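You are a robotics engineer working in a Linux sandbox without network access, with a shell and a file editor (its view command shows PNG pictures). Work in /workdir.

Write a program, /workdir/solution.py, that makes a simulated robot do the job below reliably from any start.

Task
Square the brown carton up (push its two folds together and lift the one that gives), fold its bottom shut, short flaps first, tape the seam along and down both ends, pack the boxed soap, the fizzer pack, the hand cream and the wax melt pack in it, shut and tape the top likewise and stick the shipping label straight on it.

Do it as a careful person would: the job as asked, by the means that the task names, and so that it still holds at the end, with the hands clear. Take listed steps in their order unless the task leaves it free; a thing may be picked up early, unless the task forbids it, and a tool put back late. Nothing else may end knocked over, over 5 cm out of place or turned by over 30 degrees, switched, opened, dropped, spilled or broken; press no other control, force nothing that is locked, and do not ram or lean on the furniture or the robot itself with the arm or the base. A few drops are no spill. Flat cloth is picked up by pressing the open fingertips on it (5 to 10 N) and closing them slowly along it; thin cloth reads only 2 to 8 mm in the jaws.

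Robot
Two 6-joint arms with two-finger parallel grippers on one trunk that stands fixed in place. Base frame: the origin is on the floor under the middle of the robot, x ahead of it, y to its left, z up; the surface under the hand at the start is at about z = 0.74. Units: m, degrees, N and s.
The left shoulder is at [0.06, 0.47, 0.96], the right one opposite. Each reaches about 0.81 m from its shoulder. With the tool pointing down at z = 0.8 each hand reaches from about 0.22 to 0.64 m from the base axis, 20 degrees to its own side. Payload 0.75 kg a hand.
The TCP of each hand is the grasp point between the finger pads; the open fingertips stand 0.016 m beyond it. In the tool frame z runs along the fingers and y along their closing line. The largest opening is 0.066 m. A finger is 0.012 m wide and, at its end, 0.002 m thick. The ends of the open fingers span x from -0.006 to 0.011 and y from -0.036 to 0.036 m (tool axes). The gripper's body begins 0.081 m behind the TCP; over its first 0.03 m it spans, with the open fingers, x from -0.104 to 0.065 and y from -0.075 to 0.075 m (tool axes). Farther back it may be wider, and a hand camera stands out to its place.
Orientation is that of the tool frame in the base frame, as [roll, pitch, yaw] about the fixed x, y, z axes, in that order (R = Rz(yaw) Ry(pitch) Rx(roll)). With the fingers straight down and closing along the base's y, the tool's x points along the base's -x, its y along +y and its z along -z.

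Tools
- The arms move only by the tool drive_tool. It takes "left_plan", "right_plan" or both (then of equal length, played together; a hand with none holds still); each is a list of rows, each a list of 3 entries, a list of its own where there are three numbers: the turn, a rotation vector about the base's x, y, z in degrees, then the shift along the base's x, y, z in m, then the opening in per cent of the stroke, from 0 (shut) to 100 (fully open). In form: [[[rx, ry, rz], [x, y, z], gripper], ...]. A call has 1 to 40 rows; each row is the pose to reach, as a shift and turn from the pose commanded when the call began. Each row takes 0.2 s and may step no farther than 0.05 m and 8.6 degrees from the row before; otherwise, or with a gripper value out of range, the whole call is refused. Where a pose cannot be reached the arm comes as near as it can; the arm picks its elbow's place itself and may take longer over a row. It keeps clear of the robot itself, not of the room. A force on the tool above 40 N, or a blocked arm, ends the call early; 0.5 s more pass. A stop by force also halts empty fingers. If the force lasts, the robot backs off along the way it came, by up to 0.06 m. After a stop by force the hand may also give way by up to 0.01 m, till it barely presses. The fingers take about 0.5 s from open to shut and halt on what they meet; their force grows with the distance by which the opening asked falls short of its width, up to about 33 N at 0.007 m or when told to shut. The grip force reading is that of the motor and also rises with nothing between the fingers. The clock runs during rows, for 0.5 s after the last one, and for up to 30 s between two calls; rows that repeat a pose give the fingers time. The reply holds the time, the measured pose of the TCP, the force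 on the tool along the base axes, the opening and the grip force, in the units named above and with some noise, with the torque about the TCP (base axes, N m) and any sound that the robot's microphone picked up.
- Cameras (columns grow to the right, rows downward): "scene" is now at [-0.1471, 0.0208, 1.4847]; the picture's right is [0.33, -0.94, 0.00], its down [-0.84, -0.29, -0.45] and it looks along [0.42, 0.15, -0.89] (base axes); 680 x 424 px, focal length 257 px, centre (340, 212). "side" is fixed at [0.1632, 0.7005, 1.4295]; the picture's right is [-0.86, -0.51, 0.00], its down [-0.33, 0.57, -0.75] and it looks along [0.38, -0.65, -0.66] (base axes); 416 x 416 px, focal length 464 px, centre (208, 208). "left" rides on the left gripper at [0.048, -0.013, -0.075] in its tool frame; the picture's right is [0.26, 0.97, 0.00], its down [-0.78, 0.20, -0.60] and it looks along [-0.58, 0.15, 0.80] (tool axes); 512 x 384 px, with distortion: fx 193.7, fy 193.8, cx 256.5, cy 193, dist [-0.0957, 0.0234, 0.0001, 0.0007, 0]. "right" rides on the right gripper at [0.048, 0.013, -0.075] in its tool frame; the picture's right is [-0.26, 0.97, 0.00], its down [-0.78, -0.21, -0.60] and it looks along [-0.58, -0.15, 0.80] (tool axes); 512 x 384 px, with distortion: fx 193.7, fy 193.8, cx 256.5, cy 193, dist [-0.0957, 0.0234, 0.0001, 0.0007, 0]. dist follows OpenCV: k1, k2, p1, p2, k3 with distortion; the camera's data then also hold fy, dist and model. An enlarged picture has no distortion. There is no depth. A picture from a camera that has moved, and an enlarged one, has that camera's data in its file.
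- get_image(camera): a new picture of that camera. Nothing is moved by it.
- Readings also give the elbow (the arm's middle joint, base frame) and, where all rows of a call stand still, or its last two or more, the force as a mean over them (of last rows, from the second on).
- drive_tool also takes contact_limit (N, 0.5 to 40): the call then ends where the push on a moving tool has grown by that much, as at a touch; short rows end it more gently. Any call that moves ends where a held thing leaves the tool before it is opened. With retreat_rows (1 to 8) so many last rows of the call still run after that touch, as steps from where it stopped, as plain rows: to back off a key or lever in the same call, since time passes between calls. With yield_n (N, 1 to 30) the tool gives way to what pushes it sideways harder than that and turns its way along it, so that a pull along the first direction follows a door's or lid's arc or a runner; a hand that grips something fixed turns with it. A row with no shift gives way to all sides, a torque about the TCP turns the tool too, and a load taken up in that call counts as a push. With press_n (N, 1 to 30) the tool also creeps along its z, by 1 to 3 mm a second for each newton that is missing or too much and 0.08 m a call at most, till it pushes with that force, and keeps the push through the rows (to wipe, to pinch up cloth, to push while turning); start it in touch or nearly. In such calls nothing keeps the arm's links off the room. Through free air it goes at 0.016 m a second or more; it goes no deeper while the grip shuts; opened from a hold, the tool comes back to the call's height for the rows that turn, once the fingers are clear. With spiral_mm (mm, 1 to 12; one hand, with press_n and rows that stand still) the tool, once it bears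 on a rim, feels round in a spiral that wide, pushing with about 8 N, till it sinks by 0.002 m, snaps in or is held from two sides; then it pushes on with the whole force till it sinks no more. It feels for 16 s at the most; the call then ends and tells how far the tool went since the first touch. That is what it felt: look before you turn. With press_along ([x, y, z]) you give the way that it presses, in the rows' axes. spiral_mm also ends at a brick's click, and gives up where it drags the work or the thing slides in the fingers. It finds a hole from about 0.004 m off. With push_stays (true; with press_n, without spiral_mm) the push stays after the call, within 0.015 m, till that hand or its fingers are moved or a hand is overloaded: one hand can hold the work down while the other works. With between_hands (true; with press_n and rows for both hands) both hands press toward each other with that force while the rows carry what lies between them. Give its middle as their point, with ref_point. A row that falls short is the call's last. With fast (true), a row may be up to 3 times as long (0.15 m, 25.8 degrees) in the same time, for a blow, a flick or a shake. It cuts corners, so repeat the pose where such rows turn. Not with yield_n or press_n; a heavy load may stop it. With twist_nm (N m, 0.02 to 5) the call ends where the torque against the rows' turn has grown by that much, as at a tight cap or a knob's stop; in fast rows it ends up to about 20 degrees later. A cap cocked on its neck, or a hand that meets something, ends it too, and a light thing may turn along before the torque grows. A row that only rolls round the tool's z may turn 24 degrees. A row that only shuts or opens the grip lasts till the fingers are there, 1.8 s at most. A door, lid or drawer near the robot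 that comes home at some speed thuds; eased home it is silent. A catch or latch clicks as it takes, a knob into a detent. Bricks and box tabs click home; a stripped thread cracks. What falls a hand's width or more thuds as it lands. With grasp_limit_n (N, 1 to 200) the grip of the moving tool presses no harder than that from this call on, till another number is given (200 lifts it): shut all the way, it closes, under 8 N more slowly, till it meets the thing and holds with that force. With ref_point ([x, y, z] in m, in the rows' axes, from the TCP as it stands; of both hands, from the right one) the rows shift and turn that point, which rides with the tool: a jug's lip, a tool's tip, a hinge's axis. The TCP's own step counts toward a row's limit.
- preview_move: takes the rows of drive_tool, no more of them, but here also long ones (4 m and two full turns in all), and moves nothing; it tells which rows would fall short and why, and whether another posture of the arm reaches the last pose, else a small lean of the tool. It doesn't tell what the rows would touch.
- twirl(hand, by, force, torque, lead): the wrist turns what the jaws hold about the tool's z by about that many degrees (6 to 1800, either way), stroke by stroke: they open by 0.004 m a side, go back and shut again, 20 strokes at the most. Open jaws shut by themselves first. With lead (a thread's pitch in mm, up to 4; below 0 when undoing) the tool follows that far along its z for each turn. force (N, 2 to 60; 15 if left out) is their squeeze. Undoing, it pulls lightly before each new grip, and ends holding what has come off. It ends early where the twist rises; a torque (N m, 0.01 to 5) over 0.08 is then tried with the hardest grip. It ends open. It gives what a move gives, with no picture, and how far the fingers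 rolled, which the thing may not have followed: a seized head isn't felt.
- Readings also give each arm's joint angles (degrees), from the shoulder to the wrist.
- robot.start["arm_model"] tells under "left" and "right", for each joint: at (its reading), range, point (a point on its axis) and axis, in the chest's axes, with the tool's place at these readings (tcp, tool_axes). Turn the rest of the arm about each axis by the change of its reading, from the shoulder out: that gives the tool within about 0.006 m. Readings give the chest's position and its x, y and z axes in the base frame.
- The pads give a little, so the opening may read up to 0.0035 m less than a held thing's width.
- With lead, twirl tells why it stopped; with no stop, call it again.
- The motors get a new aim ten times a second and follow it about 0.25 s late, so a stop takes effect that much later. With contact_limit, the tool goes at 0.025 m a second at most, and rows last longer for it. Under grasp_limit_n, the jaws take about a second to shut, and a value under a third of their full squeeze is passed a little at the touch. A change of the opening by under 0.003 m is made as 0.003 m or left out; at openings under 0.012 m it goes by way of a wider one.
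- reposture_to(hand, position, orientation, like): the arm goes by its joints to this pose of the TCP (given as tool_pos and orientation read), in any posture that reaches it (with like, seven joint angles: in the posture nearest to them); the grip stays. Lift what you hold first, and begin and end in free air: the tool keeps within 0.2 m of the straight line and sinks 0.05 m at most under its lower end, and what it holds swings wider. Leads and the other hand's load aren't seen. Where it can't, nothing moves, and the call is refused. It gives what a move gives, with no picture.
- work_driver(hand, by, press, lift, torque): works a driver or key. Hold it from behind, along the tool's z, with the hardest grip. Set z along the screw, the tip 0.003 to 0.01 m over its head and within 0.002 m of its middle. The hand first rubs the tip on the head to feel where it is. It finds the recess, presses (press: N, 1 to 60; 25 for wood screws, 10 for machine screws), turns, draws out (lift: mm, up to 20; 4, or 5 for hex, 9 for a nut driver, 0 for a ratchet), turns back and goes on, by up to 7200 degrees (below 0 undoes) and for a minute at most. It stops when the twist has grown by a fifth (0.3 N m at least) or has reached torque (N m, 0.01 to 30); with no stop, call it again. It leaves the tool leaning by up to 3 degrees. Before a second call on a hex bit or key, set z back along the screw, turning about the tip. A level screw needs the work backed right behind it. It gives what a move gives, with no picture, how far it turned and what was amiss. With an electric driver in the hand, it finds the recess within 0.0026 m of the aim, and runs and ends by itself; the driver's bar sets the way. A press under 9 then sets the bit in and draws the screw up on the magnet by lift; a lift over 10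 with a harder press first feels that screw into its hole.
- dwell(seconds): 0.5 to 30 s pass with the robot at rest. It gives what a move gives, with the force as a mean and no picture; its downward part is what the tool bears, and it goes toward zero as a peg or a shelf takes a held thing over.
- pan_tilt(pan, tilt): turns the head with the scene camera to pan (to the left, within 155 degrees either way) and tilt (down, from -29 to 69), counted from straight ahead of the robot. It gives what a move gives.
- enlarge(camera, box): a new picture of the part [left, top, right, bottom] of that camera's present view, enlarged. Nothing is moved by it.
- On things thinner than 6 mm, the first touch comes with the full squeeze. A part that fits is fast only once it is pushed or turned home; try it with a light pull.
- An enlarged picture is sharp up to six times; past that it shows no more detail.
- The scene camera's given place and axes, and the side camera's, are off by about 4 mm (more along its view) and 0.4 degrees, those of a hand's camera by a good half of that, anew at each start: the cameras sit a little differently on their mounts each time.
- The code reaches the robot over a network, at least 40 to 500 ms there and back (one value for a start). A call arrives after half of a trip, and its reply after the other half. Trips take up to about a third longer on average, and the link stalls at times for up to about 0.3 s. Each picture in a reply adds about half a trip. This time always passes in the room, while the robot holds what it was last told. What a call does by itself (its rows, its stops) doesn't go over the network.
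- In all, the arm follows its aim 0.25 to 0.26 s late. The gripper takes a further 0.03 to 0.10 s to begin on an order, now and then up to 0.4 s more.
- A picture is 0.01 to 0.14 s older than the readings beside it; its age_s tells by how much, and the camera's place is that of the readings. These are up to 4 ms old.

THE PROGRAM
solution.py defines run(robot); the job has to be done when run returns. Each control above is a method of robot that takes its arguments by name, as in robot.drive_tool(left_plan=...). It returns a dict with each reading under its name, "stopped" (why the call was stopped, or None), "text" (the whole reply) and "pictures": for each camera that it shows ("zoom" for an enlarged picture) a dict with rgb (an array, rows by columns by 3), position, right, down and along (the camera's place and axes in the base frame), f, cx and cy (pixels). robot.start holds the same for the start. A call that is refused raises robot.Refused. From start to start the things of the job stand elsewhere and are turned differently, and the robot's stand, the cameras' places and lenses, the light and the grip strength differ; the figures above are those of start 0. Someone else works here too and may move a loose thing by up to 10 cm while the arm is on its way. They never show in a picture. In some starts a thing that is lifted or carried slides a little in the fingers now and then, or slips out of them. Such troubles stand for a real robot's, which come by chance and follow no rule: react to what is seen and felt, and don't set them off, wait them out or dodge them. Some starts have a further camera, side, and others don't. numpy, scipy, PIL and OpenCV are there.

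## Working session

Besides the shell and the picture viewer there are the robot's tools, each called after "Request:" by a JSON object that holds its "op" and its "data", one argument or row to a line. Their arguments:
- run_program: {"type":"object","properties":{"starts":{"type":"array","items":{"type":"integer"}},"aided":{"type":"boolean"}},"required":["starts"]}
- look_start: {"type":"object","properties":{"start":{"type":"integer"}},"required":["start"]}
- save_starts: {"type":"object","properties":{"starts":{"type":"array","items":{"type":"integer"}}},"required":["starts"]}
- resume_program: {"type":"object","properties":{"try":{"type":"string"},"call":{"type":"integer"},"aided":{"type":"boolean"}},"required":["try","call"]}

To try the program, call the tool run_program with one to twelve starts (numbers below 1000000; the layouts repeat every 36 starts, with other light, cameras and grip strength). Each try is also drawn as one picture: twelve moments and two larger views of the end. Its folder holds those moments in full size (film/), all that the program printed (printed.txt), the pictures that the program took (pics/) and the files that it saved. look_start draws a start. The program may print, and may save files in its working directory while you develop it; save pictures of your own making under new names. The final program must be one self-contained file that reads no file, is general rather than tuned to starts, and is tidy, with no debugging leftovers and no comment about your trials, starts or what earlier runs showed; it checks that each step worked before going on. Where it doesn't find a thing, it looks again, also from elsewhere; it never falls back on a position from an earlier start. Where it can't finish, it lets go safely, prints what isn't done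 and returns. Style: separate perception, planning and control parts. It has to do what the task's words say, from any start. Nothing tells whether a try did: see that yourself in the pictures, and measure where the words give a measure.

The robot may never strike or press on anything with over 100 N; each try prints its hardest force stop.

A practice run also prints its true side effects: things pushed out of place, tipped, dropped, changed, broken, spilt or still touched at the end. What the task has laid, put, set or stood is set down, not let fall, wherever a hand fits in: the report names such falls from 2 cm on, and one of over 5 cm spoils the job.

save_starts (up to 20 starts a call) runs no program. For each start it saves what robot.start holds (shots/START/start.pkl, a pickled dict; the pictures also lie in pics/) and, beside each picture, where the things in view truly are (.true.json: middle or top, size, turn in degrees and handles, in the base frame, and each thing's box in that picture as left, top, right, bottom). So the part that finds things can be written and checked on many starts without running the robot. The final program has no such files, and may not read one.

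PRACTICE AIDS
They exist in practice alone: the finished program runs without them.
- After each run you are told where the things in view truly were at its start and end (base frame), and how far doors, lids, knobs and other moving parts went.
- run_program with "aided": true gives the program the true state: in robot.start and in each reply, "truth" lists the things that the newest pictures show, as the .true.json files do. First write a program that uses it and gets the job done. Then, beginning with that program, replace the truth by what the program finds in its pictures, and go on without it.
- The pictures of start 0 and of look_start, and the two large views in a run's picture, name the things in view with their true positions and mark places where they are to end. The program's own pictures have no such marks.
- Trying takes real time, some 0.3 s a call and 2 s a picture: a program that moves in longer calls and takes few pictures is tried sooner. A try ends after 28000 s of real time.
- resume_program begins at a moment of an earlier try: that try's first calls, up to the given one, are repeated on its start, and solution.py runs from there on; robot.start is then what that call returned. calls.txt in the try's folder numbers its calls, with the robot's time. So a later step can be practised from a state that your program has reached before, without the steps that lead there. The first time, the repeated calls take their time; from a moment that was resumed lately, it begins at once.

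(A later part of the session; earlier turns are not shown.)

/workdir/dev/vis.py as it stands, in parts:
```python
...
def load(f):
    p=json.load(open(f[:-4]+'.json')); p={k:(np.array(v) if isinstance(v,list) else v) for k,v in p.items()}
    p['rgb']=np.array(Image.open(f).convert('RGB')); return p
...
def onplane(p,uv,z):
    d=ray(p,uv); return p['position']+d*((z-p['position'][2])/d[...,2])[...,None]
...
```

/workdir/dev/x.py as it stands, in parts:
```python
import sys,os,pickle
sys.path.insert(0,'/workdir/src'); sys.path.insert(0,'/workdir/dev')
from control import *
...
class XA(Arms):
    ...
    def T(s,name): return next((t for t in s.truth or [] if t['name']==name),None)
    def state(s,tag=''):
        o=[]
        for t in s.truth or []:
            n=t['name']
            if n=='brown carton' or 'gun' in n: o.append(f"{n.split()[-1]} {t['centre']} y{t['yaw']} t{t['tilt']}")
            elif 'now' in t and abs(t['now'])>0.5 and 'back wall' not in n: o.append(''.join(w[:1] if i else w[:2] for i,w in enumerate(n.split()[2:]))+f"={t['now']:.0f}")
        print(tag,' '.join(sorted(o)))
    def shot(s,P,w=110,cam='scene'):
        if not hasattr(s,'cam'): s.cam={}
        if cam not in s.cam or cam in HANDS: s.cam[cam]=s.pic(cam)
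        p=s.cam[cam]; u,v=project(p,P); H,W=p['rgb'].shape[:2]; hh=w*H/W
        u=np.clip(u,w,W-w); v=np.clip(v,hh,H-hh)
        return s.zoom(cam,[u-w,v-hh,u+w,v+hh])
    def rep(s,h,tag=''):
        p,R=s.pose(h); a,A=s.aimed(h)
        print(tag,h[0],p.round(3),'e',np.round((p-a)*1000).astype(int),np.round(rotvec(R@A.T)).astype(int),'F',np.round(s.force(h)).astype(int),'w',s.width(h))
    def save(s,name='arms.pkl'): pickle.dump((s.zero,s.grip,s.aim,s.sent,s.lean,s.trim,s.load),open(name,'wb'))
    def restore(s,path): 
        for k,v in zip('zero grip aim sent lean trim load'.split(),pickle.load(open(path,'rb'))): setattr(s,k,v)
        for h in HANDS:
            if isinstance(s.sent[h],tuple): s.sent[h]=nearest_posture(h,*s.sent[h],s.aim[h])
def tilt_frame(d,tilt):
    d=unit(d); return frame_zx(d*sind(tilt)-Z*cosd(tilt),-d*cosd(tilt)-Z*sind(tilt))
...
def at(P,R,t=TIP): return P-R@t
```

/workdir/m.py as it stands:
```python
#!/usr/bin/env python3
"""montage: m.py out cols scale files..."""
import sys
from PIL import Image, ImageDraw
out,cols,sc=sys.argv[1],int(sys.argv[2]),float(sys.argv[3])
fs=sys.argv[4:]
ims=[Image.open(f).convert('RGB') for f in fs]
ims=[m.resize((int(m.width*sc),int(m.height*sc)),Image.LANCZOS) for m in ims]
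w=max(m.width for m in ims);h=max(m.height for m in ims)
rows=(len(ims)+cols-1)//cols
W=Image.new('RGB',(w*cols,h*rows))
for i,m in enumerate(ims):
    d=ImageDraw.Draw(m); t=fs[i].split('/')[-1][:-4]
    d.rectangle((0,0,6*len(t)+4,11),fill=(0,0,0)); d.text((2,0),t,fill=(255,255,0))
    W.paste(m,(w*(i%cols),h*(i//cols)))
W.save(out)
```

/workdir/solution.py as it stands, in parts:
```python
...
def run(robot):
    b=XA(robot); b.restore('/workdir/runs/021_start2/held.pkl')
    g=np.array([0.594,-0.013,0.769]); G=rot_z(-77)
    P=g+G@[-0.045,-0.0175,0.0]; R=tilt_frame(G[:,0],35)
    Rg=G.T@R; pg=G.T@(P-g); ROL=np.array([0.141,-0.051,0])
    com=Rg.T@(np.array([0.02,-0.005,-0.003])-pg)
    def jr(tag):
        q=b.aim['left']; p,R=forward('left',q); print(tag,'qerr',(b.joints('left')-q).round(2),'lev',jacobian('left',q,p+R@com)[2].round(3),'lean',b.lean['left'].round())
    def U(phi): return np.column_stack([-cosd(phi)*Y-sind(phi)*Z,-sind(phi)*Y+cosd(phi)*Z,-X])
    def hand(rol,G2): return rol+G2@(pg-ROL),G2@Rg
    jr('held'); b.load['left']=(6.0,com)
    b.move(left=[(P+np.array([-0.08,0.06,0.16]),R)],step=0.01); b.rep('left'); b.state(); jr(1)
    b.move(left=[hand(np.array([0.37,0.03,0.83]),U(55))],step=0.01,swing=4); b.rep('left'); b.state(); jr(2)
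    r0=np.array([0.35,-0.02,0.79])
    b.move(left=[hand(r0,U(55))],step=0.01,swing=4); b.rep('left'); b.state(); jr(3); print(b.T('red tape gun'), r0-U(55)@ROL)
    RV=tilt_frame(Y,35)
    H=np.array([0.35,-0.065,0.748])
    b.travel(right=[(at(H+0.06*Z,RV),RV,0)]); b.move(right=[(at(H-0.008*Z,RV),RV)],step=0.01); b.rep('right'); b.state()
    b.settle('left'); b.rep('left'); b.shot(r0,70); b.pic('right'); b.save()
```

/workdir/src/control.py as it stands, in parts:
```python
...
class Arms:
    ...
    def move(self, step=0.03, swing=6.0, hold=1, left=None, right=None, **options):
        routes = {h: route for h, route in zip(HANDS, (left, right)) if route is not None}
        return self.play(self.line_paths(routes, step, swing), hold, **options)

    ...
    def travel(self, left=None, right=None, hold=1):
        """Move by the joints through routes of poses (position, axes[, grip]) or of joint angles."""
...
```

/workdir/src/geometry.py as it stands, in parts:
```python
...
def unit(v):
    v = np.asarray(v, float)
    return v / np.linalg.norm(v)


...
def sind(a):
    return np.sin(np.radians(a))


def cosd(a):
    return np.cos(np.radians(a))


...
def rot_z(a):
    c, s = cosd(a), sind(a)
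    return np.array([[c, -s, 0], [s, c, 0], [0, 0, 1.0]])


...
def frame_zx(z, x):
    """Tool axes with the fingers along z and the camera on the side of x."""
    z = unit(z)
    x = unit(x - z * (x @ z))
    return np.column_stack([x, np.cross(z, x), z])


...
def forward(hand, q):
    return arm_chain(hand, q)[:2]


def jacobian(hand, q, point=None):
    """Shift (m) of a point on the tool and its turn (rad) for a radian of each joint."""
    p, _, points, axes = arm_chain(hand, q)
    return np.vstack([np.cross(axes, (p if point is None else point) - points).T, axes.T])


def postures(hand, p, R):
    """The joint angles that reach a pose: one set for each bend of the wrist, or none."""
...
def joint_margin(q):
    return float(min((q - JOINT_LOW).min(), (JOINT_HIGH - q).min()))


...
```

Request:
{"op": "resume_program", "data": {
  "try": "021_start2",
  "call": 11,
  "aided": true
}}

```text
start 2: the program ran to its end; ended at 41 s after 12 calls; force stops 0; side effects: tape gun is still touched; picture: runs/023_start2/film.png
truly, at the start (base frame, m): brown carton middle [0.343, 0.183, 0.742], turned -87.0 degrees; boxed soap middle [0.705, 0.406, 0.763], turned 171.0 degrees; brown carton inside top [0.298, 0.18, 0.818], turned -87.0 degrees; fizzer pack middle [0.603, 0.423, 0.767], turned 171.0 degrees; hand cream middle [0.69, 0.325, 0.764], turned 171.0 degrees; wax melt pack middle [0.587, 0.344, 0.761], turned 171.0 degrees; shipping label middle [0.366, -0.224, 0.815], turned -88.0 degrees; pink rosette middle [0.488, 0.524, 0.786], turned -90.0 degrees; brown carton back bottom flap middle [0.262, 0.028, 0.751], turned to 0.0 degrees (shut 90.0, open 0.0); brown carton back wall middle [0.351, 0.033, 0.751], turned to 178.0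 degrees (shut 90.0, open 0.0); hat box price card middle [0.562, 0.52, 0.783], turned -90.0 degrees; brown carton back top flap middle [0.44, 0.038, 0.751], turned to 0.0 degrees (shut 90.0, open 0.0); brown carton front bottom flap middle [0.254, 0.178, 0.742], turned to 0.0 degrees (shut 90.0, open 0.0); brown carton left bottom flap middle [0.256, 0.213, 0.748], turned to 0.0 degrees (shut 90.0, open 0.0); greeting card pick middle [0.628, 0.522, 0.805], turned -90.0 degrees; brown carton left wall middle [0.341, 0.218, 0.748], turned to 2.0 degrees (shut 90.0, open 0.0)
truly, at the end (base frame, m): brown carton middle [0.343, 0.183, 0.746], turned -87.0 degrees; boxed soap middle [0.705, 0.406, 0.763], turned 171.0 degrees; brown carton inside top [0.299, 0.178, 0.822], turned -87.0 degrees; fizzer pack middle [0.603, 0.423, 0.767], turned 171.0 degrees; hand cream middle [0.69, 0.325, 0.764], turned 171.0 degrees; wax melt pack middle [0.587, 0.344, 0.761], turned 171.0 degrees; shipping label middle [0.366, -0.224, 0.815], turned -88.0 degrees; brown carton right wall middle [0.353, -0.002, 0.742], turned to 2.0 degrees (shut 90.0, open 0.0); red tape gun middle [0.349, 0.032, 0.914], turned -81.0 degrees; brown carton back wall middle [0.351, 0.033, 0.749], turned to 178.0 degrees (shut 90.0, open 0.0); brown carton right bottom flap middle [0.268, -0.007, 0.742], turned to 0.0 degrees (shut 90.0, open 0.0); brown carton right top flap middle [0.438, 0.003, 0.742], turned to 0.0 degrees (shut 90.0, open 0.0); brown carton back bottom flap middle [0.262, 0.028, 0.749], turned to 0.0 degrees (shut 90.0, open 0.0); brown carton back top flap middle [0.44, 0.038, 0.749], turned to 0.0 degrees (shut 90.0, open 0.0); label feeder middle [0.392, -0.222, 0.777], turned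 -88.0 degrees; brown carton left wall middle [0.341, 0.218, 0.753], turned to 2.0 degrees (shut 90.0, open 0.0)
truly, parts that move: brown carton back bottom flap turns from 90 (shut) to 0 (open) degrees: 0 at the start, 0 to 0 on the way, 0 at the end; brown carton back wall turns from 90 (shut) to 0 (open) degrees: 178 at the start, 178 to 178 on the way, 178 at the end; brown carton back top flap turns from 90 (shut) to 0 (open) degrees: 0 at the start, 0 to 0 on the way, 0 at the end; brown carton front bottom flap turns from 90 (shut) to 0 (open) degrees: 0 at the start, 0 to 0 on the way, -0 at the end; brown carton left bottom flap turns from 90 (shut) to 0 (open) degrees: 0 at the start, 0 to 0 on the way, 0 at the end; brown carton left wall turns from 90 (shut) to 0 (open) degrees: 2 at the start, 2 to 2 on the way, 2 at the end; brown carton right top flap turns from 90 (shut) to 0 (open) degrees: -0 at the start, -0 to -0 on the way, 0 at the end; brown carton front top flap turns from 90 (shut) to 0 (open) degrees: 0 at the start, 0 to 0 on the way, -0 at the end
held qerr [-0.25  1.88 -0.3  -0.34  0.79 -0.39] lev [ 0.    -0.725 -0.434  0.11  -0.113 -0.007] lean [ 1. -1. -1. -1.  1.  1.]
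 l [0.49  0.087 0.933] e [3 0 4] [ 0 -1  0] F [ 7 -6 -4] w 0.0217
 carton [0.343, 0.183, 0.742] y-87.0 t0 gun [0.512, 0.042, 0.93] y-77.0 t4 lew=2
1 qerr [-0.11 -0.15 -0.34 -0.18 -0.17 -0.38] lev [ 0.    -0.624 -0.424  0.107 -0.1   -0.007] lean [-1. -1.  1.  0.  1. -0.]
 l [0.372 0.11  1.005] e [2 1 3] [-1  0  0] F [ 2 -6 -5] w 0.0217
 carton [0.343, 0.183, 0.742] y-87.0 t0 gun [0.365, 0.066, 0.97] y-83.0 t93 lew=2
2 qerr [-0.39 -0.42 -0.01 -0.12 -0.42  0.5 ] lev [ 0.    -0.505 -0.429 -0.084  0.04   0.038] lean [ 1. -1.  1. -1.  1.  1.]
 l [0.351 0.06  0.965] e [1 1 3] [-1  0  0] F [-2  4 -3] w 0.0217
 carton [0.343, 0.183, 0.742] y-87.0 t0 gun [0.345, 0.017, 0.929] y-83.0 t93 lew=2
3 qerr [-0.14 -0.44 -0.09  0.6  -0.11  0.13] lev [ 0.    -0.531 -0.402 -0.094  0.068  0.038] lean [ 1.  1. -1. -1.  1.  1.]
{'name': 'red tape gun', 'centre': [0.345, 0.017, 0.929], 'size': [0.307, 0.125, 0.058], 'yaw': -83.0, 'tilt': 93, 'foot_top_z': [0.767, 1.092], 'handles': [[0.338, 0.085, 0.995]]} [0.35   0.0191 0.9348]
 r [ 0.358 -0.06   0.779] e [ 8 13 24] [ 3 -2  1] F [-5 -8 22] w 0.0
 carton [0.343, 0.183, 0.746] y-87.0 t2 gun [0.35, 0.03, 0.913] y-82.0 t94 lew=2
 l [0.357 0.067 0.961] e [ 7  8 -1] [1 0 1] F [ 6 14 -7] w 0.0252
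```

```bash
cd /workdir; python3 - <<'E'
s=open('solution.py').read()
a=s.index("    r0=")
s=s[:a].replace('(6.0,com)','(5.2,com)')+'''    r0=np.array([0.37,0.0,0.80])
    b.move(left=[hand(r0,U(55))],step=0.01,swing=4)
    RV=tilt_frame(unit([0.5,1,0]),45)
    H=np.array([0.30,-0.06,0.748])
    b.travel(right=[(at(H+0.05*Z,RV),RV,0)]); b.move(right=[(at(H-0.003*Z,RV),RV)],step=0.01); b.rep('right'); b.state()
    b.save('ready.pkl'); print('calls',b.reply['clock'])
    for y,z,phi in((0,0.772,55),(0,0.764,55),(0.03,0.764,55),(0.12,0.764,55),(0.13,0.80,55),(0.15,0.84,55)):
        r=np.array([0.37,y,z]); ok=b.move(left=[hand(r,U(phi))],step=0.006); b.rep('left'); b.state((y,z)); b.shot(r,45)
        if not ok: break
    b.save()
'''
open('solution.py','w').write(s)
E
```

```text
(no output)
```

Request:
{"op": "resume_program", "data": {
  "try": "021_start2",
  "call": 11,
  "aided": true
}}

```text
start 2: the program ran to its end; ended at 50 s after 18 calls; force stops 0; side effects: order carton back bottom is still touched; tape gun is still touched; picture: runs/024_start2/film.png
truly, at the start (base frame, m): brown carton middle [0.343, 0.183, 0.742], turned -87.0 degrees; boxed soap middle [0.705, 0.406, 0.763], turned 171.0 degrees; brown carton inside top [0.298, 0.18, 0.818], turned -87.0 degrees; fizzer pack middle [0.603, 0.423, 0.767], turned 171.0 degrees; hand cream middle [0.69, 0.325, 0.764], turned 171.0 degrees; wax melt pack middle [0.587, 0.344, 0.761], turned 171.0 degrees; shipping label middle [0.366, -0.224, 0.815], turned -88.0 degrees; pink rosette middle [0.488, 0.524, 0.786], turned -90.0 degrees; brown carton back bottom flap middle [0.262, 0.028, 0.751], turned to 0.0 degrees (shut 90.0, open 0.0); brown carton back wall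 middle [0.351, 0.033, 0.751], turned to 178.0 degrees (shut 90.0, open 0.0); hat box price card middle [0.562, 0.52, 0.783], turned -90.0 degrees; brown carton back top flap middle [0.44, 0.038, 0.751], turned to 0.0 degrees (shut 90.0, open 0.0); brown carton front bottom flap middle [0.254, 0.178, 0.742], turned to 0.0 degrees (shut 90.0, open 0.0); brown carton left bottom flap middle [0.256, 0.213, 0.748], turned to 0.0 degrees (shut 90.0, open 0.0); greeting card pick middle [0.628, 0.522, 0.805], turned -90.0 degrees; brown carton left wall middle [0.341, 0.218, 0.748], turned to 2.0 degrees (shut 90.0, open 0.0)
truly, at the end (base frame, m): brown carton middle [0.347, 0.189, 0.746], turned -87.0 degrees; boxed soap middle [0.705, 0.406, 0.763], turned 171.0 degrees; brown carton inside top [0.303, 0.184, 0.822], turned -87.0 degrees; fizzer pack middle [0.603, 0.423, 0.767], turned 171.0 degrees; hand cream middle [0.69, 0.325, 0.764], turned 171.0 degrees; wax melt pack middle [0.587, 0.344, 0.761], turned 171.0 degrees; shipping label middle [0.366, -0.224, 0.815], turned -88.0 degrees; brown carton right bottom flap middle [0.271, 0.0, 0.742], turned to 0.0 degrees (shut 90.0, open 0.0); red tape gun middle [0.363, 0.186, 0.977], turned -83.0 degrees; brown carton right wall middle [0.356, 0.004, 0.742], turned to 2.0 degrees (shut 90.0, open 0.0); brown carton back bottom flap middle [0.266, 0.035, 0.749], turned to 0.4 degrees (shut 90.0, open 0.0); brown carton back wall middle [0.354, 0.039, 0.749], turned to 178.0 degrees (shut 90.0, open 0.0); brown carton right top flap middle [0.441, 0.008, 0.742], turned to 0.0 degrees (shut 90.0, open 0.0); brown carton back top flap middle [0.443, 0.043, 0.749], turned to 0.0 degrees (shut 90.0, open 0.0); label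 feeder middle [0.392, -0.222, 0.777], turned -88.0 degrees; brown carton front bottom flap middle [0.258, 0.185, 0.746], turned to 0.0 degrees (shut 90.0, open 0.0)
truly, parts that move: brown carton back bottom flap turns from 90 (shut) to 0 (open) degrees: 0 at the start, 0 to 0.4 on the way, 0.4 at the end; brown carton back wall turns from 90 (shut) to 0 (open) degrees: 178 at the start, 178 to 178 on the way, 178 at the end; brown carton back top flap turns from 90 (shut) to 0 (open) degrees: 0 at the start, 0 to 0 on the way, 0 at the end; brown carton front bottom flap turns from 90 (shut) to 0 (open) degrees: 0 at the start, 0 to 0 on the way, 0 at the end; brown carton left bottom flap turns from 90 (shut) to 0 (open) degrees: 0 at the start, 0 to 0 on the way, 0 at the end; brown carton left wall turns from 90 (shut) to 0 (open) degrees: 2 at the start, 2 to 2 on the way, 2 at the end; brown carton right top flap turns from 90 (shut) to 0 (open) degrees: -0 at the start, -0 to -0 on the way, 0 at the end; brown carton front top flap turns from 90 (shut) to 0 (open) degrees: 0 at the start, 0 to 0 on the way, -0 at the end
held qerr [-0.25  1.88 -0.3  -0.34  0.79 -0.39] lev [ 0.    -0.725 -0.434  0.11  -0.113 -0.007] lean [ 1. -1. -1. -1.  1.  1.]
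 l [0.489 0.087 0.931] e [2 0 2] [ 0 -1 -1] F [ 7 -5 -5] w 0.0217
 carton [0.343, 0.183, 0.742] y-87.0 t0 gun [0.51, 0.041, 0.928] y-77.0 t4 lew=2
1 qerr [-0.02  0.09 -0.56 -0.48  0.2  -0.54] lev [ 0.    -0.624 -0.424  0.107 -0.1   -0.007] lean [-1. -1.  1.  0.  1. -0.]
 l [0.371 0.11  1.003] e [1 0 2] [-1  0  0] F [ 2 -6 -5] w 0.0217
 carton [0.343, 0.183, 0.742] y-87.0 t0 gun [0.364, 0.066, 0.969] y-84.0 t93 lew=2
2 qerr [-0.23 -0.25 -0.14  0.48 -0.29  0.34] lev [ 0.    -0.505 -0.429 -0.084  0.04   0.038] lean [ 1. -1.  1. -1.  1.  1.]
  WARN right margin 41 jump 4 sing 1 q [ 58.  23. 127. -15. -15.  11.]
 r [ 0.299 -0.065  0.765] e [3 4 7] [ 1 -1  0] F [-3 -5 12] w 0.0
 carton [0.347, 0.188, 0.746] y-87.0 t2 gun [0.366, 0.036, 0.938] y-83.0 t93 lew=2
calls 36.2
 l [0.372 0.08  0.947] e [2 0 4] [-1  0  1] F [ 0  0 -1] w 0.0217
(0, 0.772) carton [0.347, 0.188, 0.746] y-87.0 t2 gun [0.366, 0.037, 0.912] y-83.0 t93 lew=2
 l [0.372 0.078 0.942] e [ 2 -1  6] [-1  0  0] F [0 0 0] w 0.0217
(0, 0.764) carton [0.347, 0.189, 0.746] y-87.0 t2 gun [0.366, 0.035, 0.906] y-83.0 t93 lew=2
 l [0.371 0.106 0.942] e [ 1 -3  6] [-1  0  0] F [ 2 -5 -3] w 0.0217
(0.03, 0.764) carton [0.347, 0.189, 0.746] y-87.0 t2 gun [0.365, 0.063, 0.907] y-83.0 t93 lew=2
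 l [0.372 0.196 0.943] e [ 2 -3  8] [-2  0  0] F [ 2 -5 -2] w 0.0217
(0.12, 0.764) carton [0.347, 0.189, 0.746] y-87.0 t2 gun [0.366, 0.152, 0.91] y-83.0 t93 lew=2
 l [0.37  0.209 0.972] e [0 0 0] [-1  0  0] F [ 0 -1 -8] w 0.0217
(0.13, 0.8) carton [0.347, 0.189, 0.746] y-87.0 t2 gun [0.363, 0.166, 0.937] y-84.0 t93 lew=2
 l [0.369 0.23  1.012] e [-1  0  0] [-1  0  0] F [ 0 -2 -7] w 0.0217
(0.15, 0.84) carton [0.347, 0.189, 0.746] y-87.0 t2 gun [0.363, 0.186, 0.977] y-83.0 t93 lew=2
```

```bash
cd /workdir; P=$(ls -d runs/* | tail -1)/pics; python3 m.py /tmp/a.png 3 0.65 $(ls $P/*zoom.png | tail -6)
```

```text
(no output)
```

View /tmp/a.png

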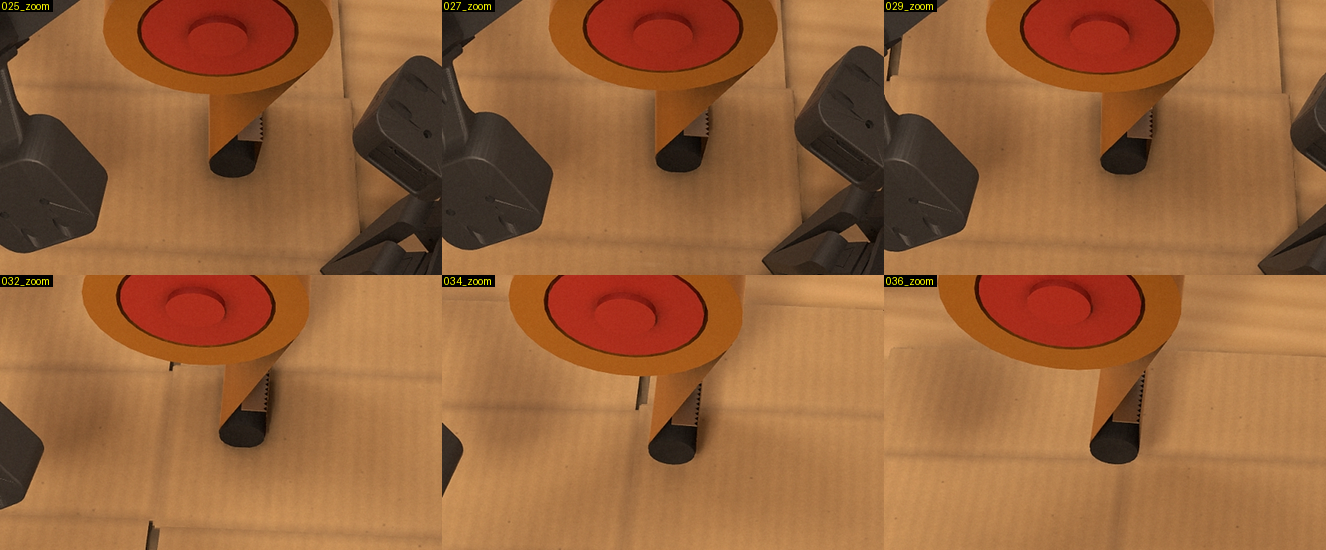

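```bash
cd /workdir; grep -n "36.2" runs/024_start2/calls.txt; cat > solution.py <<'E'
import sys
sys.path.insert(0,'/workdir/dev')
from x import *
def run(robot):
    b=XA(robot); b.restore('/workdir/runs/024_start2/ready.pkl')
    g=np.array([0.594,-0.013,0.769]); G=rot_z(-77)
    P=g+G@[-0.045,-0.0175,0.0]; R=tilt_frame(G[:,0],35)
    Rg=G.T@R; pg=G.T@(P-g); ROL=np.array([0.141,-0.051,0])
    def U(phi): return np.column_stack([-cosd(phi)*Y-sind(phi)*Z,-sind(phi)*Y+cosd(phi)*Z,-X])
    def hand(rol,G2): return rol+G2@(pg-ROL),G2@Rg
    for y,z,phi,s in((0.02,0.78,80,0),(0.02,0.745,80,1),(0.06,0.745,80,1),(0.11,0.745,80,1),(0.11,0.79,80,1),(0.03,0.79,20,0),(0.03,0.745,20,0),(0.10,0.745,20,1),(0.12,0.80,20,1)):
        r=np.array([0.37,y,z]); ok=b.move(left=[hand(r,U(phi))],step=0.006); b.rep('left'); b.state((y,z))
        if s: b.shot(r,45)
        if not ok: break
    b.save()
E
```

```text
16:16 36.2 s drive_tool
```

Request:
{"op": "resume_program", "data": {
  "try": "024_start2",
  "call": 16,
  "aided": true
}}

```text
start 2: the program ran to its end; ended at 60 s after 14 calls; force stops 0; side effects: order carton back bottom is still touched; tape gun is still touched; picture: runs/025_start2/film.png
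truly, at the start (base frame, m): brown carton middle [0.343, 0.183, 0.742], turned -87.0 degrees; boxed soap middle [0.705, 0.406, 0.763], turned 171.0 degrees; brown carton inside top [0.298, 0.18, 0.818], turned -87.0 degrees; fizzer pack middle [0.603, 0.423, 0.767], turned 171.0 degrees; hand cream middle [0.69, 0.325, 0.764], turned 171.0 degrees; wax melt pack middle [0.587, 0.344, 0.761], turned 171.0 degrees; shipping label middle [0.366, -0.224, 0.815], turned -88.0 degrees; pink rosette middle [0.488, 0.524, 0.786], turned -90.0 degrees; brown carton back bottom flap middle [0.262, 0.028, 0.751], turned to 0.0 degrees (shut 90.0, open 0.0); brown carton back wall middle [0.351, 0.033, 0.751], turned to 178.0 degrees (shut 90.0, open 0.0); hat box price card middle [0.562, 0.52, 0.783], turned -90.0 degrees; brown carton back top flap middle [0.44, 0.038, 0.751], turned to 0.0 degrees (shut 90.0, open 0.0); brown carton front bottom flap middle [0.254, 0.178, 0.742], turned to 0.0 degrees (shut 90.0, open 0.0); brown carton left bottom flap middle [0.256, 0.213, 0.748], turned to 0.0 degrees (shut 90.0, open 0.0); greeting card pick middle [0.628, 0.522, 0.805], turned -90.0 degrees; brown carton left wall middle [0.341, 0.218, 0.748], turned to 2.0 degrees (shut 90.0, open 0.0)
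truly, at the end (base frame, m): brown carton middle [0.347, 0.189, 0.746], turned -87.0 degrees; boxed soap middle [0.705, 0.406, 0.763], turned 171.0 degrees; brown carton inside top [0.303, 0.184, 0.822], turned -87.0 degrees; fizzer pack middle [0.603, 0.423, 0.767], turned 171.0 degrees; hand cream middle [0.69, 0.325, 0.764], turned 171.0 degrees; wax melt pack middle [0.587, 0.344, 0.761], turned 171.0 degrees; shipping label middle [0.366, -0.224, 0.815], turned -88.0 degrees; brown carton right bottom flap middle [0.271, 0.0, 0.742], turned to 0.0 degrees (shut 90.0, open 0.0); red tape gun middle [0.374, 0.19, 0.848], turned -82.0 degrees; brown carton left wall middle [0.346, 0.224, 0.753], turned to 2.0 degrees (shut 90.0, open 0.0); brown carton right wall middle [0.356, 0.004, 0.742], turned to 2.0 degrees (shut 90.0, open 0.0); brown carton back bottom flap middle [0.266, 0.035, 0.749], turned to 0.4 degrees (shut 90.0, open 0.0); brown carton left top flap middle [0.43, 0.228, 0.753], turned to 0.0 degrees (shut 90.0, open 0.0); brown carton back wall middle [0.355, 0.039, 0.749], turned to 178.0 degrees (shut 90.0, open 0.0); brown carton front top flap middle [0.436, 0.193, 0.746], turned to -0.0 degrees (shut 90.0, open 0.0); brown carton left bottom flap middle [0.261, 0.22, 0.753], turned to 0.0 degrees (shut 90.0, open 0.0)
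truly, parts that move: brown carton back bottom flap turns from 90 (shut) to 0 (open) degrees: 0 at the start, 0 to 0.4 on the way, 0.4 at the end; brown carton back wall turns from 90 (shut) to 0 (open) degrees: 178 at the start, 178 to 178 on the way, 178 at the end; brown carton back top flap turns from 90 (shut) to 0 (open) degrees: 0 at the start, 0 to 0 on the way, 0 at the end; brown carton front bottom flap turns from 90 (shut) to 0 (open) degrees: 0 at the start, 0 to 0 on the way, 0 at the end; brown carton left bottom flap turns from 90 (shut) to 0 (open) degrees: 0 at the start, 0 to 0 on the way, 0 at the end; brown carton left wall turns from 90 (shut) to 0 (open) degrees: 2 at the start, 2 to 2 on the way, 2 at the end; brown carton right top flap turns from 90 (shut) to 0 (open) degrees: -0 at the start, -0 to -0 on the way, 0 at the end; brown carton front top flap turns from 90 (shut) to 0 (open) degrees: 0 at the start, 0 to 0 on the way, -0 at the end
 l [0.371 0.021 0.971] e [1 1 2] [-1  1  0] F [-1  6 -4] w 0.0217
(0.02, 0.78) carton [0.347, 0.188, 0.746] y-87.0 t2 gun [0.371, -0.004, 0.92] y-59.0 t96
 l [0.375 0.014 0.962] e [ 5 -5 28] [-2 -2 -1] F [-1 -1 12] w 0.0217
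(0.02, 0.745) carton [0.347, 0.189, 0.746] y-87.0 t2 gun [0.376, -0.012, 0.912] y-56.0 t98
 l [0.371 0.049 0.962] e [  1 -10  28] [-3 -2 -1] F [ 2 -6  8] w 0.0217
(0.06, 0.745) carton [0.347, 0.189, 0.746] y-87.0 t2 gun [0.372, 0.022, 0.913] y-59.0 t98 lew=2
 l [0.372 0.098 0.963] e [  2 -11  29] [-4 -2 -1] F [ 1 -4 11] w 0.0217
(0.11, 0.745) carton [0.347, 0.189, 0.746] y-87.0 t2 gun [0.373, 0.07, 0.915] y-60.0 t98 lew=2
 l [0.37  0.11  0.978] e [ 0  0 -1] [0 0 0] F [-1  0 -8] w 0.0217
(0.11, 0.79) carton [0.347, 0.189, 0.746] y-87.0 t2 gun [0.37, 0.084, 0.928] y-59.0 t96 lew=2
 l [0.372 0.193 0.885] e [2 0 0] [0 0 0] F [ 0 -2 -2] w 0.0217
(0.03, 0.79) carton [0.347, 0.189, 0.746] y-87.0 t2 gun [0.373, 0.141, 0.881] y-83.0 t92 lew=2
 l [0.375 0.191 0.847] e [ 5 -2  7] [-2  0  1] F [-2  2  5] w 0.022
(0.03, 0.745) carton [0.347, 0.189, 0.746] y-87.0 t2 gun [0.376, 0.139, 0.848] y-82.0 t92 lew=2
  WARN left margin -4 jump 2 sing 77 q [  34.   34.  154. -179.   86.   73.]
  TEXT ['left hand out of reach, approached as far as the arm can: row 11 (row 11: joint 4 at its end (1 is at the shou']
 l [0.374 0.243 0.847] e [0 0 0] [0 0 0] F [ 2 -3  3] w 0.0222
(0.1, 0.745) carton [0.347, 0.189, 0.746] y-87.0 t2 gun [0.374, 0.19, 0.848] y-82.0 t92 lew=2
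```

```bash
cd /workdir; P=$(ls -d runs/* | tail -1)/pics; python3 m.py /tmp/a.png 3 0.6 $(ls $P/*zoom.png | tail -6)
```

```text
(no output)
```

View /tmp/a.png

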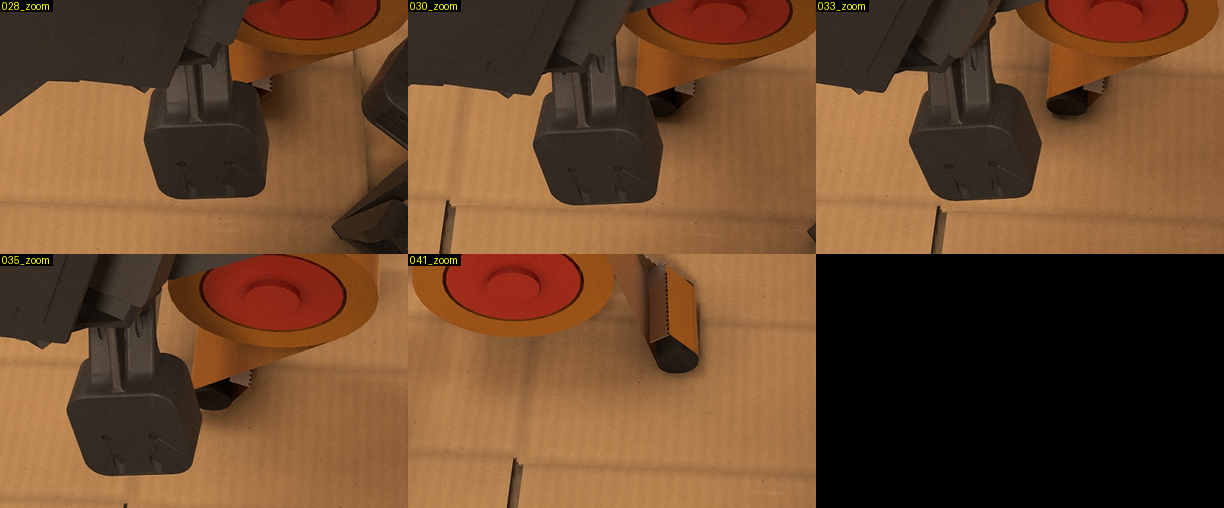

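```bash
cd /workdir
cd dev; cat > lay.py <<'E'
import json,glob,cv2,numpy as np
from vis import *
L={}
for s in range(23):
    d={}
    for f in glob.glob(f'../shots/{s}/pics/*.true.json')+glob.glob(f'../runs/006_start{s}/pics/*.true.json'):
        t=json.load(open(f)); t=t if isinstance(t,list) else t.get('things',t)
        for x in t:
            if 'size' in x and 'centre' in x: d[x['name']]=x
    red=[]
    for c in('scene','side','left','right'):
        try: p=load(f'../shots/{s}/pics/000_{c}.png')
        except: continue
        im=p['rgb'].astype(float); m=(im[...,0]>2.6*im[...,1])&(im[...,0]>2.6*im[...,2])&(im[...,0]>80)
        v,u=np.nonzero(m)
        if len(u) and c in('scene','side'):
            P=onplane(p,np.c_[u,v]+.5,0.785); red.append(P[(P[:,0]>.4)&(P[:,0]<.8)&(abs(P[:,1])<.3)])
    L[s]=(d,np.vstack(red) if red else np.zeros((0,3)))
import pickle; pickle.dump(L,open('/workdir/dev/layouts.pkl','wb'))
S=300;W=np.full((4*215,6*290,3),255,np.uint8)
for s,(d,red) in L.items():
    o=np.array([(s%6)*290+165,(s//6)*215+258]); px=lambda P:(o+np.c_[-P[:,1],-P[:,0]]*S).astype(np.int32)
    for n,x in d.items():
        c=np.array(x['centre'][:2]);a=np.radians(x['yaw']);R=np.array([[np.cos(a),-np.sin(a)],[np.sin(a),np.cos(a)]]);h=np.array(x['size'][:2])/2
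        if c[1]>0.58 or c[0]>0.85: continue
        q=np.array([[-1,-1],[1,-1],[1,1],[-1,1]])*h
        if n=='brown carton': q=np.array([[-.11,-.125],[.26,-.125],[.26,.125],[-.11,.125]])
        col=(0,100,180) if n=='brown carton' else (0,0,255) if 'gun' in n else (0,160,0) if n in('boxed soap','fizzer pack','hand cream','wax melt pack') else (200,0,0) if 'label' in n else (150,150,150)
        cv2.polylines(W,[px(c+q@R.T)],True,col,1)
    for u,v in px(red): W[v,u]=(0,0,255)
    cv2.polylines(W,[px(np.array([[.178,.5],[.178,-.4]]))],False,(0,0,0)); cv2.circle(W,tuple(px(np.array([[.3,0]]))[0]),2,(0,0,0),-1)
    cv2.putText(W,str(s),tuple(o+[-160,-60]),0,.5,(0,0,0))
cv2.imwrite('/tmp/a.png',W)
E
python3 lay.py
```

```text
(no output)
```

View /tmp/a.png

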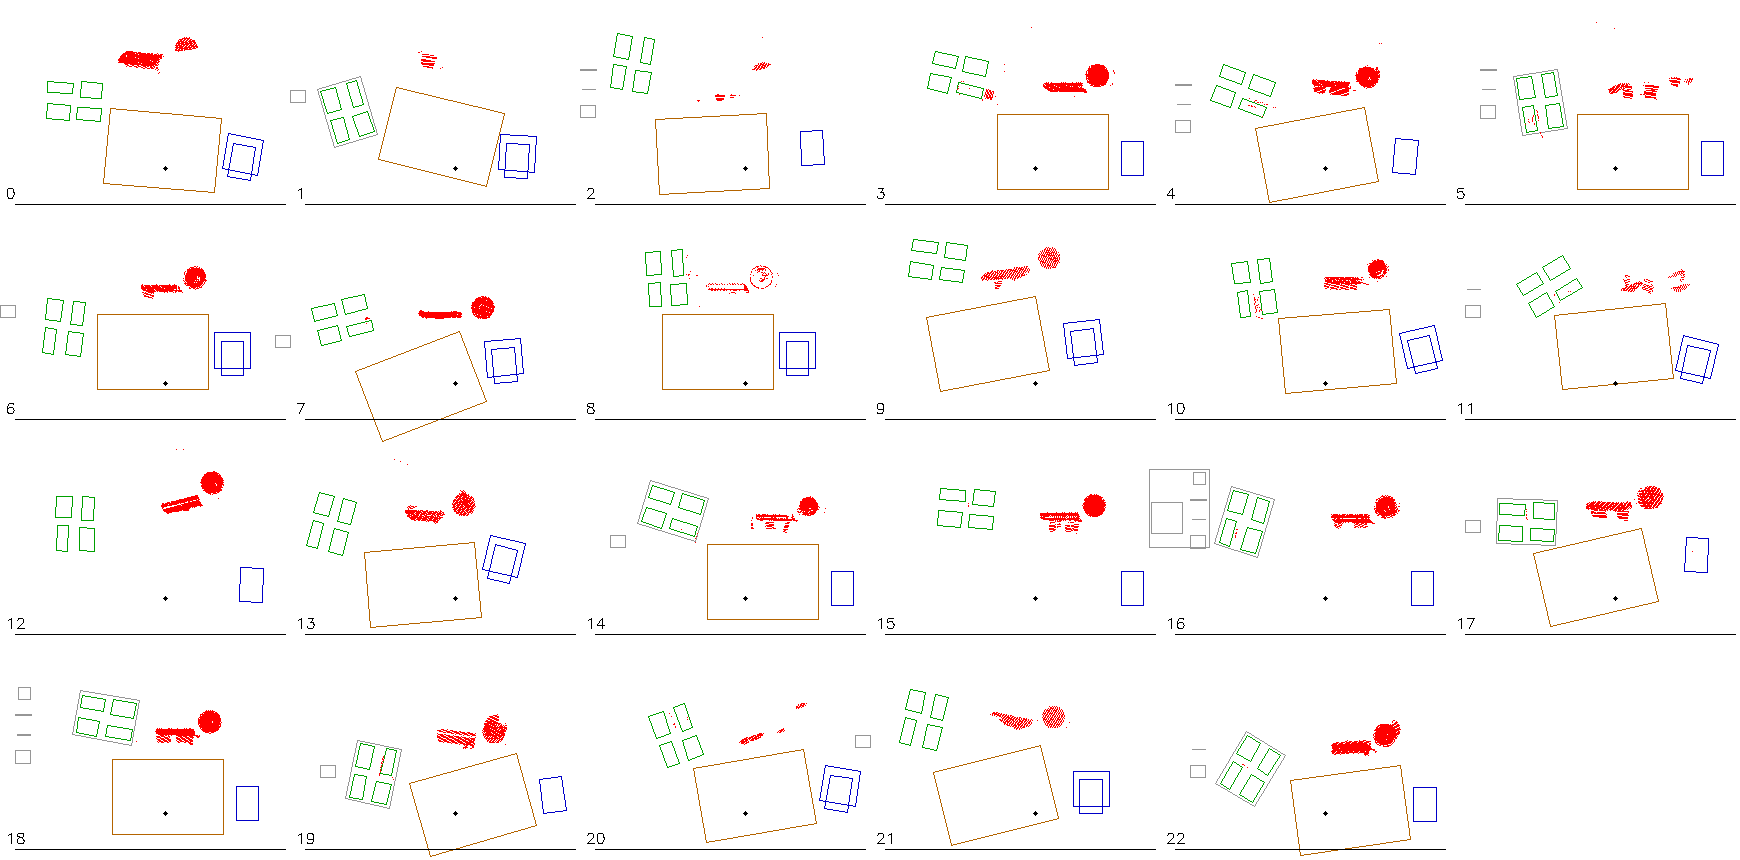

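```bash
cd /workdir
cd dev; cat > pick_views.py <<'E'
from x import *
rng=np.random.default_rng(0); h='left'
CAM=np.array([.048,-.013,-.075]); AL=unit([-.58,.15,.8]); RI=unit([.26,.97,0]); DN=np.cross(AL,RI)
def A(q,pt):
    p,R=forward(h,q); J=jacobian(h,q,p+R@pt)*np.array([17.45]*3+[1]*3)[:,None]
    M=np.zeros((6,6)); M[:3,:3]=R; M[3:,3:]=R; return np.hstack([J,M])
def vis(p,R,P):
    d=R.T@(P-p)-CAM; z=d@AL
    if z<=0: return False
    u,v=194*(d@RI)/z,194*(d@DN)/z
    return abs(u)<220 and -160<v<160 and (v<-40 or abs(u)<60+max(0,v-40)*.6)
C=[]
while len(C)<1500:
    p=np.array([rng.uniform(.28,.48),rng.uniform(-.1,.35),rng.uniform(.92,1.06)])
    z=rot_z(rng.uniform(-110,40))@(sind(t:=rng.uniform(0,95))*X-cosd(t)*Z); R=frame_zx(z,-Z-.6*X)@rot_z(rng.uniform(-180,180))
    c=postures(h,p,R)
    if not c: continue
    q=c[0]
    if joint_margin(q)<15 or q[4]<22 or abs(q[3])>100 or q[2]<50 or abs(q[5])>140: continue
    if (p+R@[-.105,0,-.12])[2]<.9 or min((p+R@[0,s*.08,-.09])[2] for s in(1,-1))<.9 or (p-.2*R[:,2])[0]<.2: continue
    if sum(vis(p,R,P) for P in np.array([[.78,0,.85],[.78,.08,.85],[.78,-.08,.85],[.58,0,.78],[.55,.3,.78]]))>=4: C.append(q)
W=[]
while len(W)<200:
    p=np.array([rng.uniform(.25,.55),rng.uniform(-.05,.35),rng.uniform(.76,1.)]); c=postures(h,p,tilt_frame(rot_z(rng.uniform(-120,-30))@X,rng.uniform(0,60)))
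    if c: W.append(A(c[0],np.zeros(3))[:3,:6])
S=np.mean([w.T@w for w in W],0); w=np.array([1/1.5]*3+[5]*3)[:,None]
I=[(w*A(q,CAM)).T@(w*A(q,CAM)) for q in C]; I0=np.diag(1/np.array([2.]*6+[3]*3+[.25]*3)**2)
cost=lambda M:np.trace(np.linalg.inv(M)[:6,:6]@S)
sel=list(range(8))
for it in range(4):
    for k in range(8):
        M=I0+sum(I[j] for i,j in enumerate(sel) if i!=k); sel[k]=int(np.argmin([cost(M+i)+(1e3 if j in sel[:k]+sel[k+1:] else 0) for j,i in enumerate(I)]))
print('rms mm',np.sqrt(cost(I0+sum(I[j] for j in sel))))
Q=sorted([C[j] for j in sel],key=lambda q:q[5])
for q in Q: print(q.round().astype(int).tolist(),forward(h,q)[0].round(2),forward(h,q)[1][:,2].round(1))
E
python3 pick_views.py; python3 - <<'E'
import pickle
L=pickle.load(open('/workdir/dev/layouts.pkl','rb'))
print({s:d['brown carton']['foot_top_z'][0] for s,(d,r) in L.items() if 'brown carton' in d})
print({n:{tuple(d[n]['size']) for d,r in L.values() if n in d} for n in('brown carton','boxed soap','fizzer pack','hand cream','wax melt pack','shipping label','label feeder','order board')})
E
```

```text
rms mm 0.8656792396585804
[4, -6, 115, 42, 63, -139] [0.4  0.33 1.01] [ 0.2 -0.6 -0.8]
[10, 18, 106, 63, 56, -133] [0.48 0.24 0.94] [ 0.1 -0.8 -0.6]
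[67, 48, 54, -86, 79, -131] [0.47 0.   1.04] [ 1.   0.2 -0.1]
[13, 11, 112, 76, 47, -120] [0.48 0.23 0.97] [ 0.3 -0.8 -0.5]
[75, 53, 56, -93, 87, -12] [ 0.4  -0.04  1.01] [1.  0.2 0. ]
[10, -38, 140, 41, 49, 38] [0.3  0.33 1.03] [ 0.4 -0.6 -0.7]
[-7, 23, 107, 81, 87, 49] [0.47 0.32 0.99] [ 0.1 -1.  -0.2]
[64, 37, 57, -61, 62, 132] [ 0.47 -0.02  1.06] [ 0.9 -0.1 -0.4]
{0: 0.74, 1: 0.74, 2: 0.74, 3: 0.74, 4: 0.74, 5: 0.74, 6: 0.74, 7: 0.74, 8: 0.74, 9: 0.74, 10: 0.74, 11: 0.74, 13: 0.74, 14: 0.74, 17: 0.74, 18: 0.74, 19: 0.74, 20: 0.74, 21: 0.74, 22: 0.74}
{'brown carton': {(0.22, 0.101, 0.004)}, 'boxed soap': {(0.078, 0.05, 0.03)}, 'fizzer pack': {(0.078, 0.042, 0.038)}, 'hand cream': {(0.085, 0.036, 0.032)}, 'wax melt pack': {(0.07, 0.052, 0.026)}, 'shipping label': {(0.076, 0.114, 0.0)}, 'label feeder': {(0.12, 0.118, 0.075)}, 'order board': {(0.2, 0.15, 0.008)}}
```

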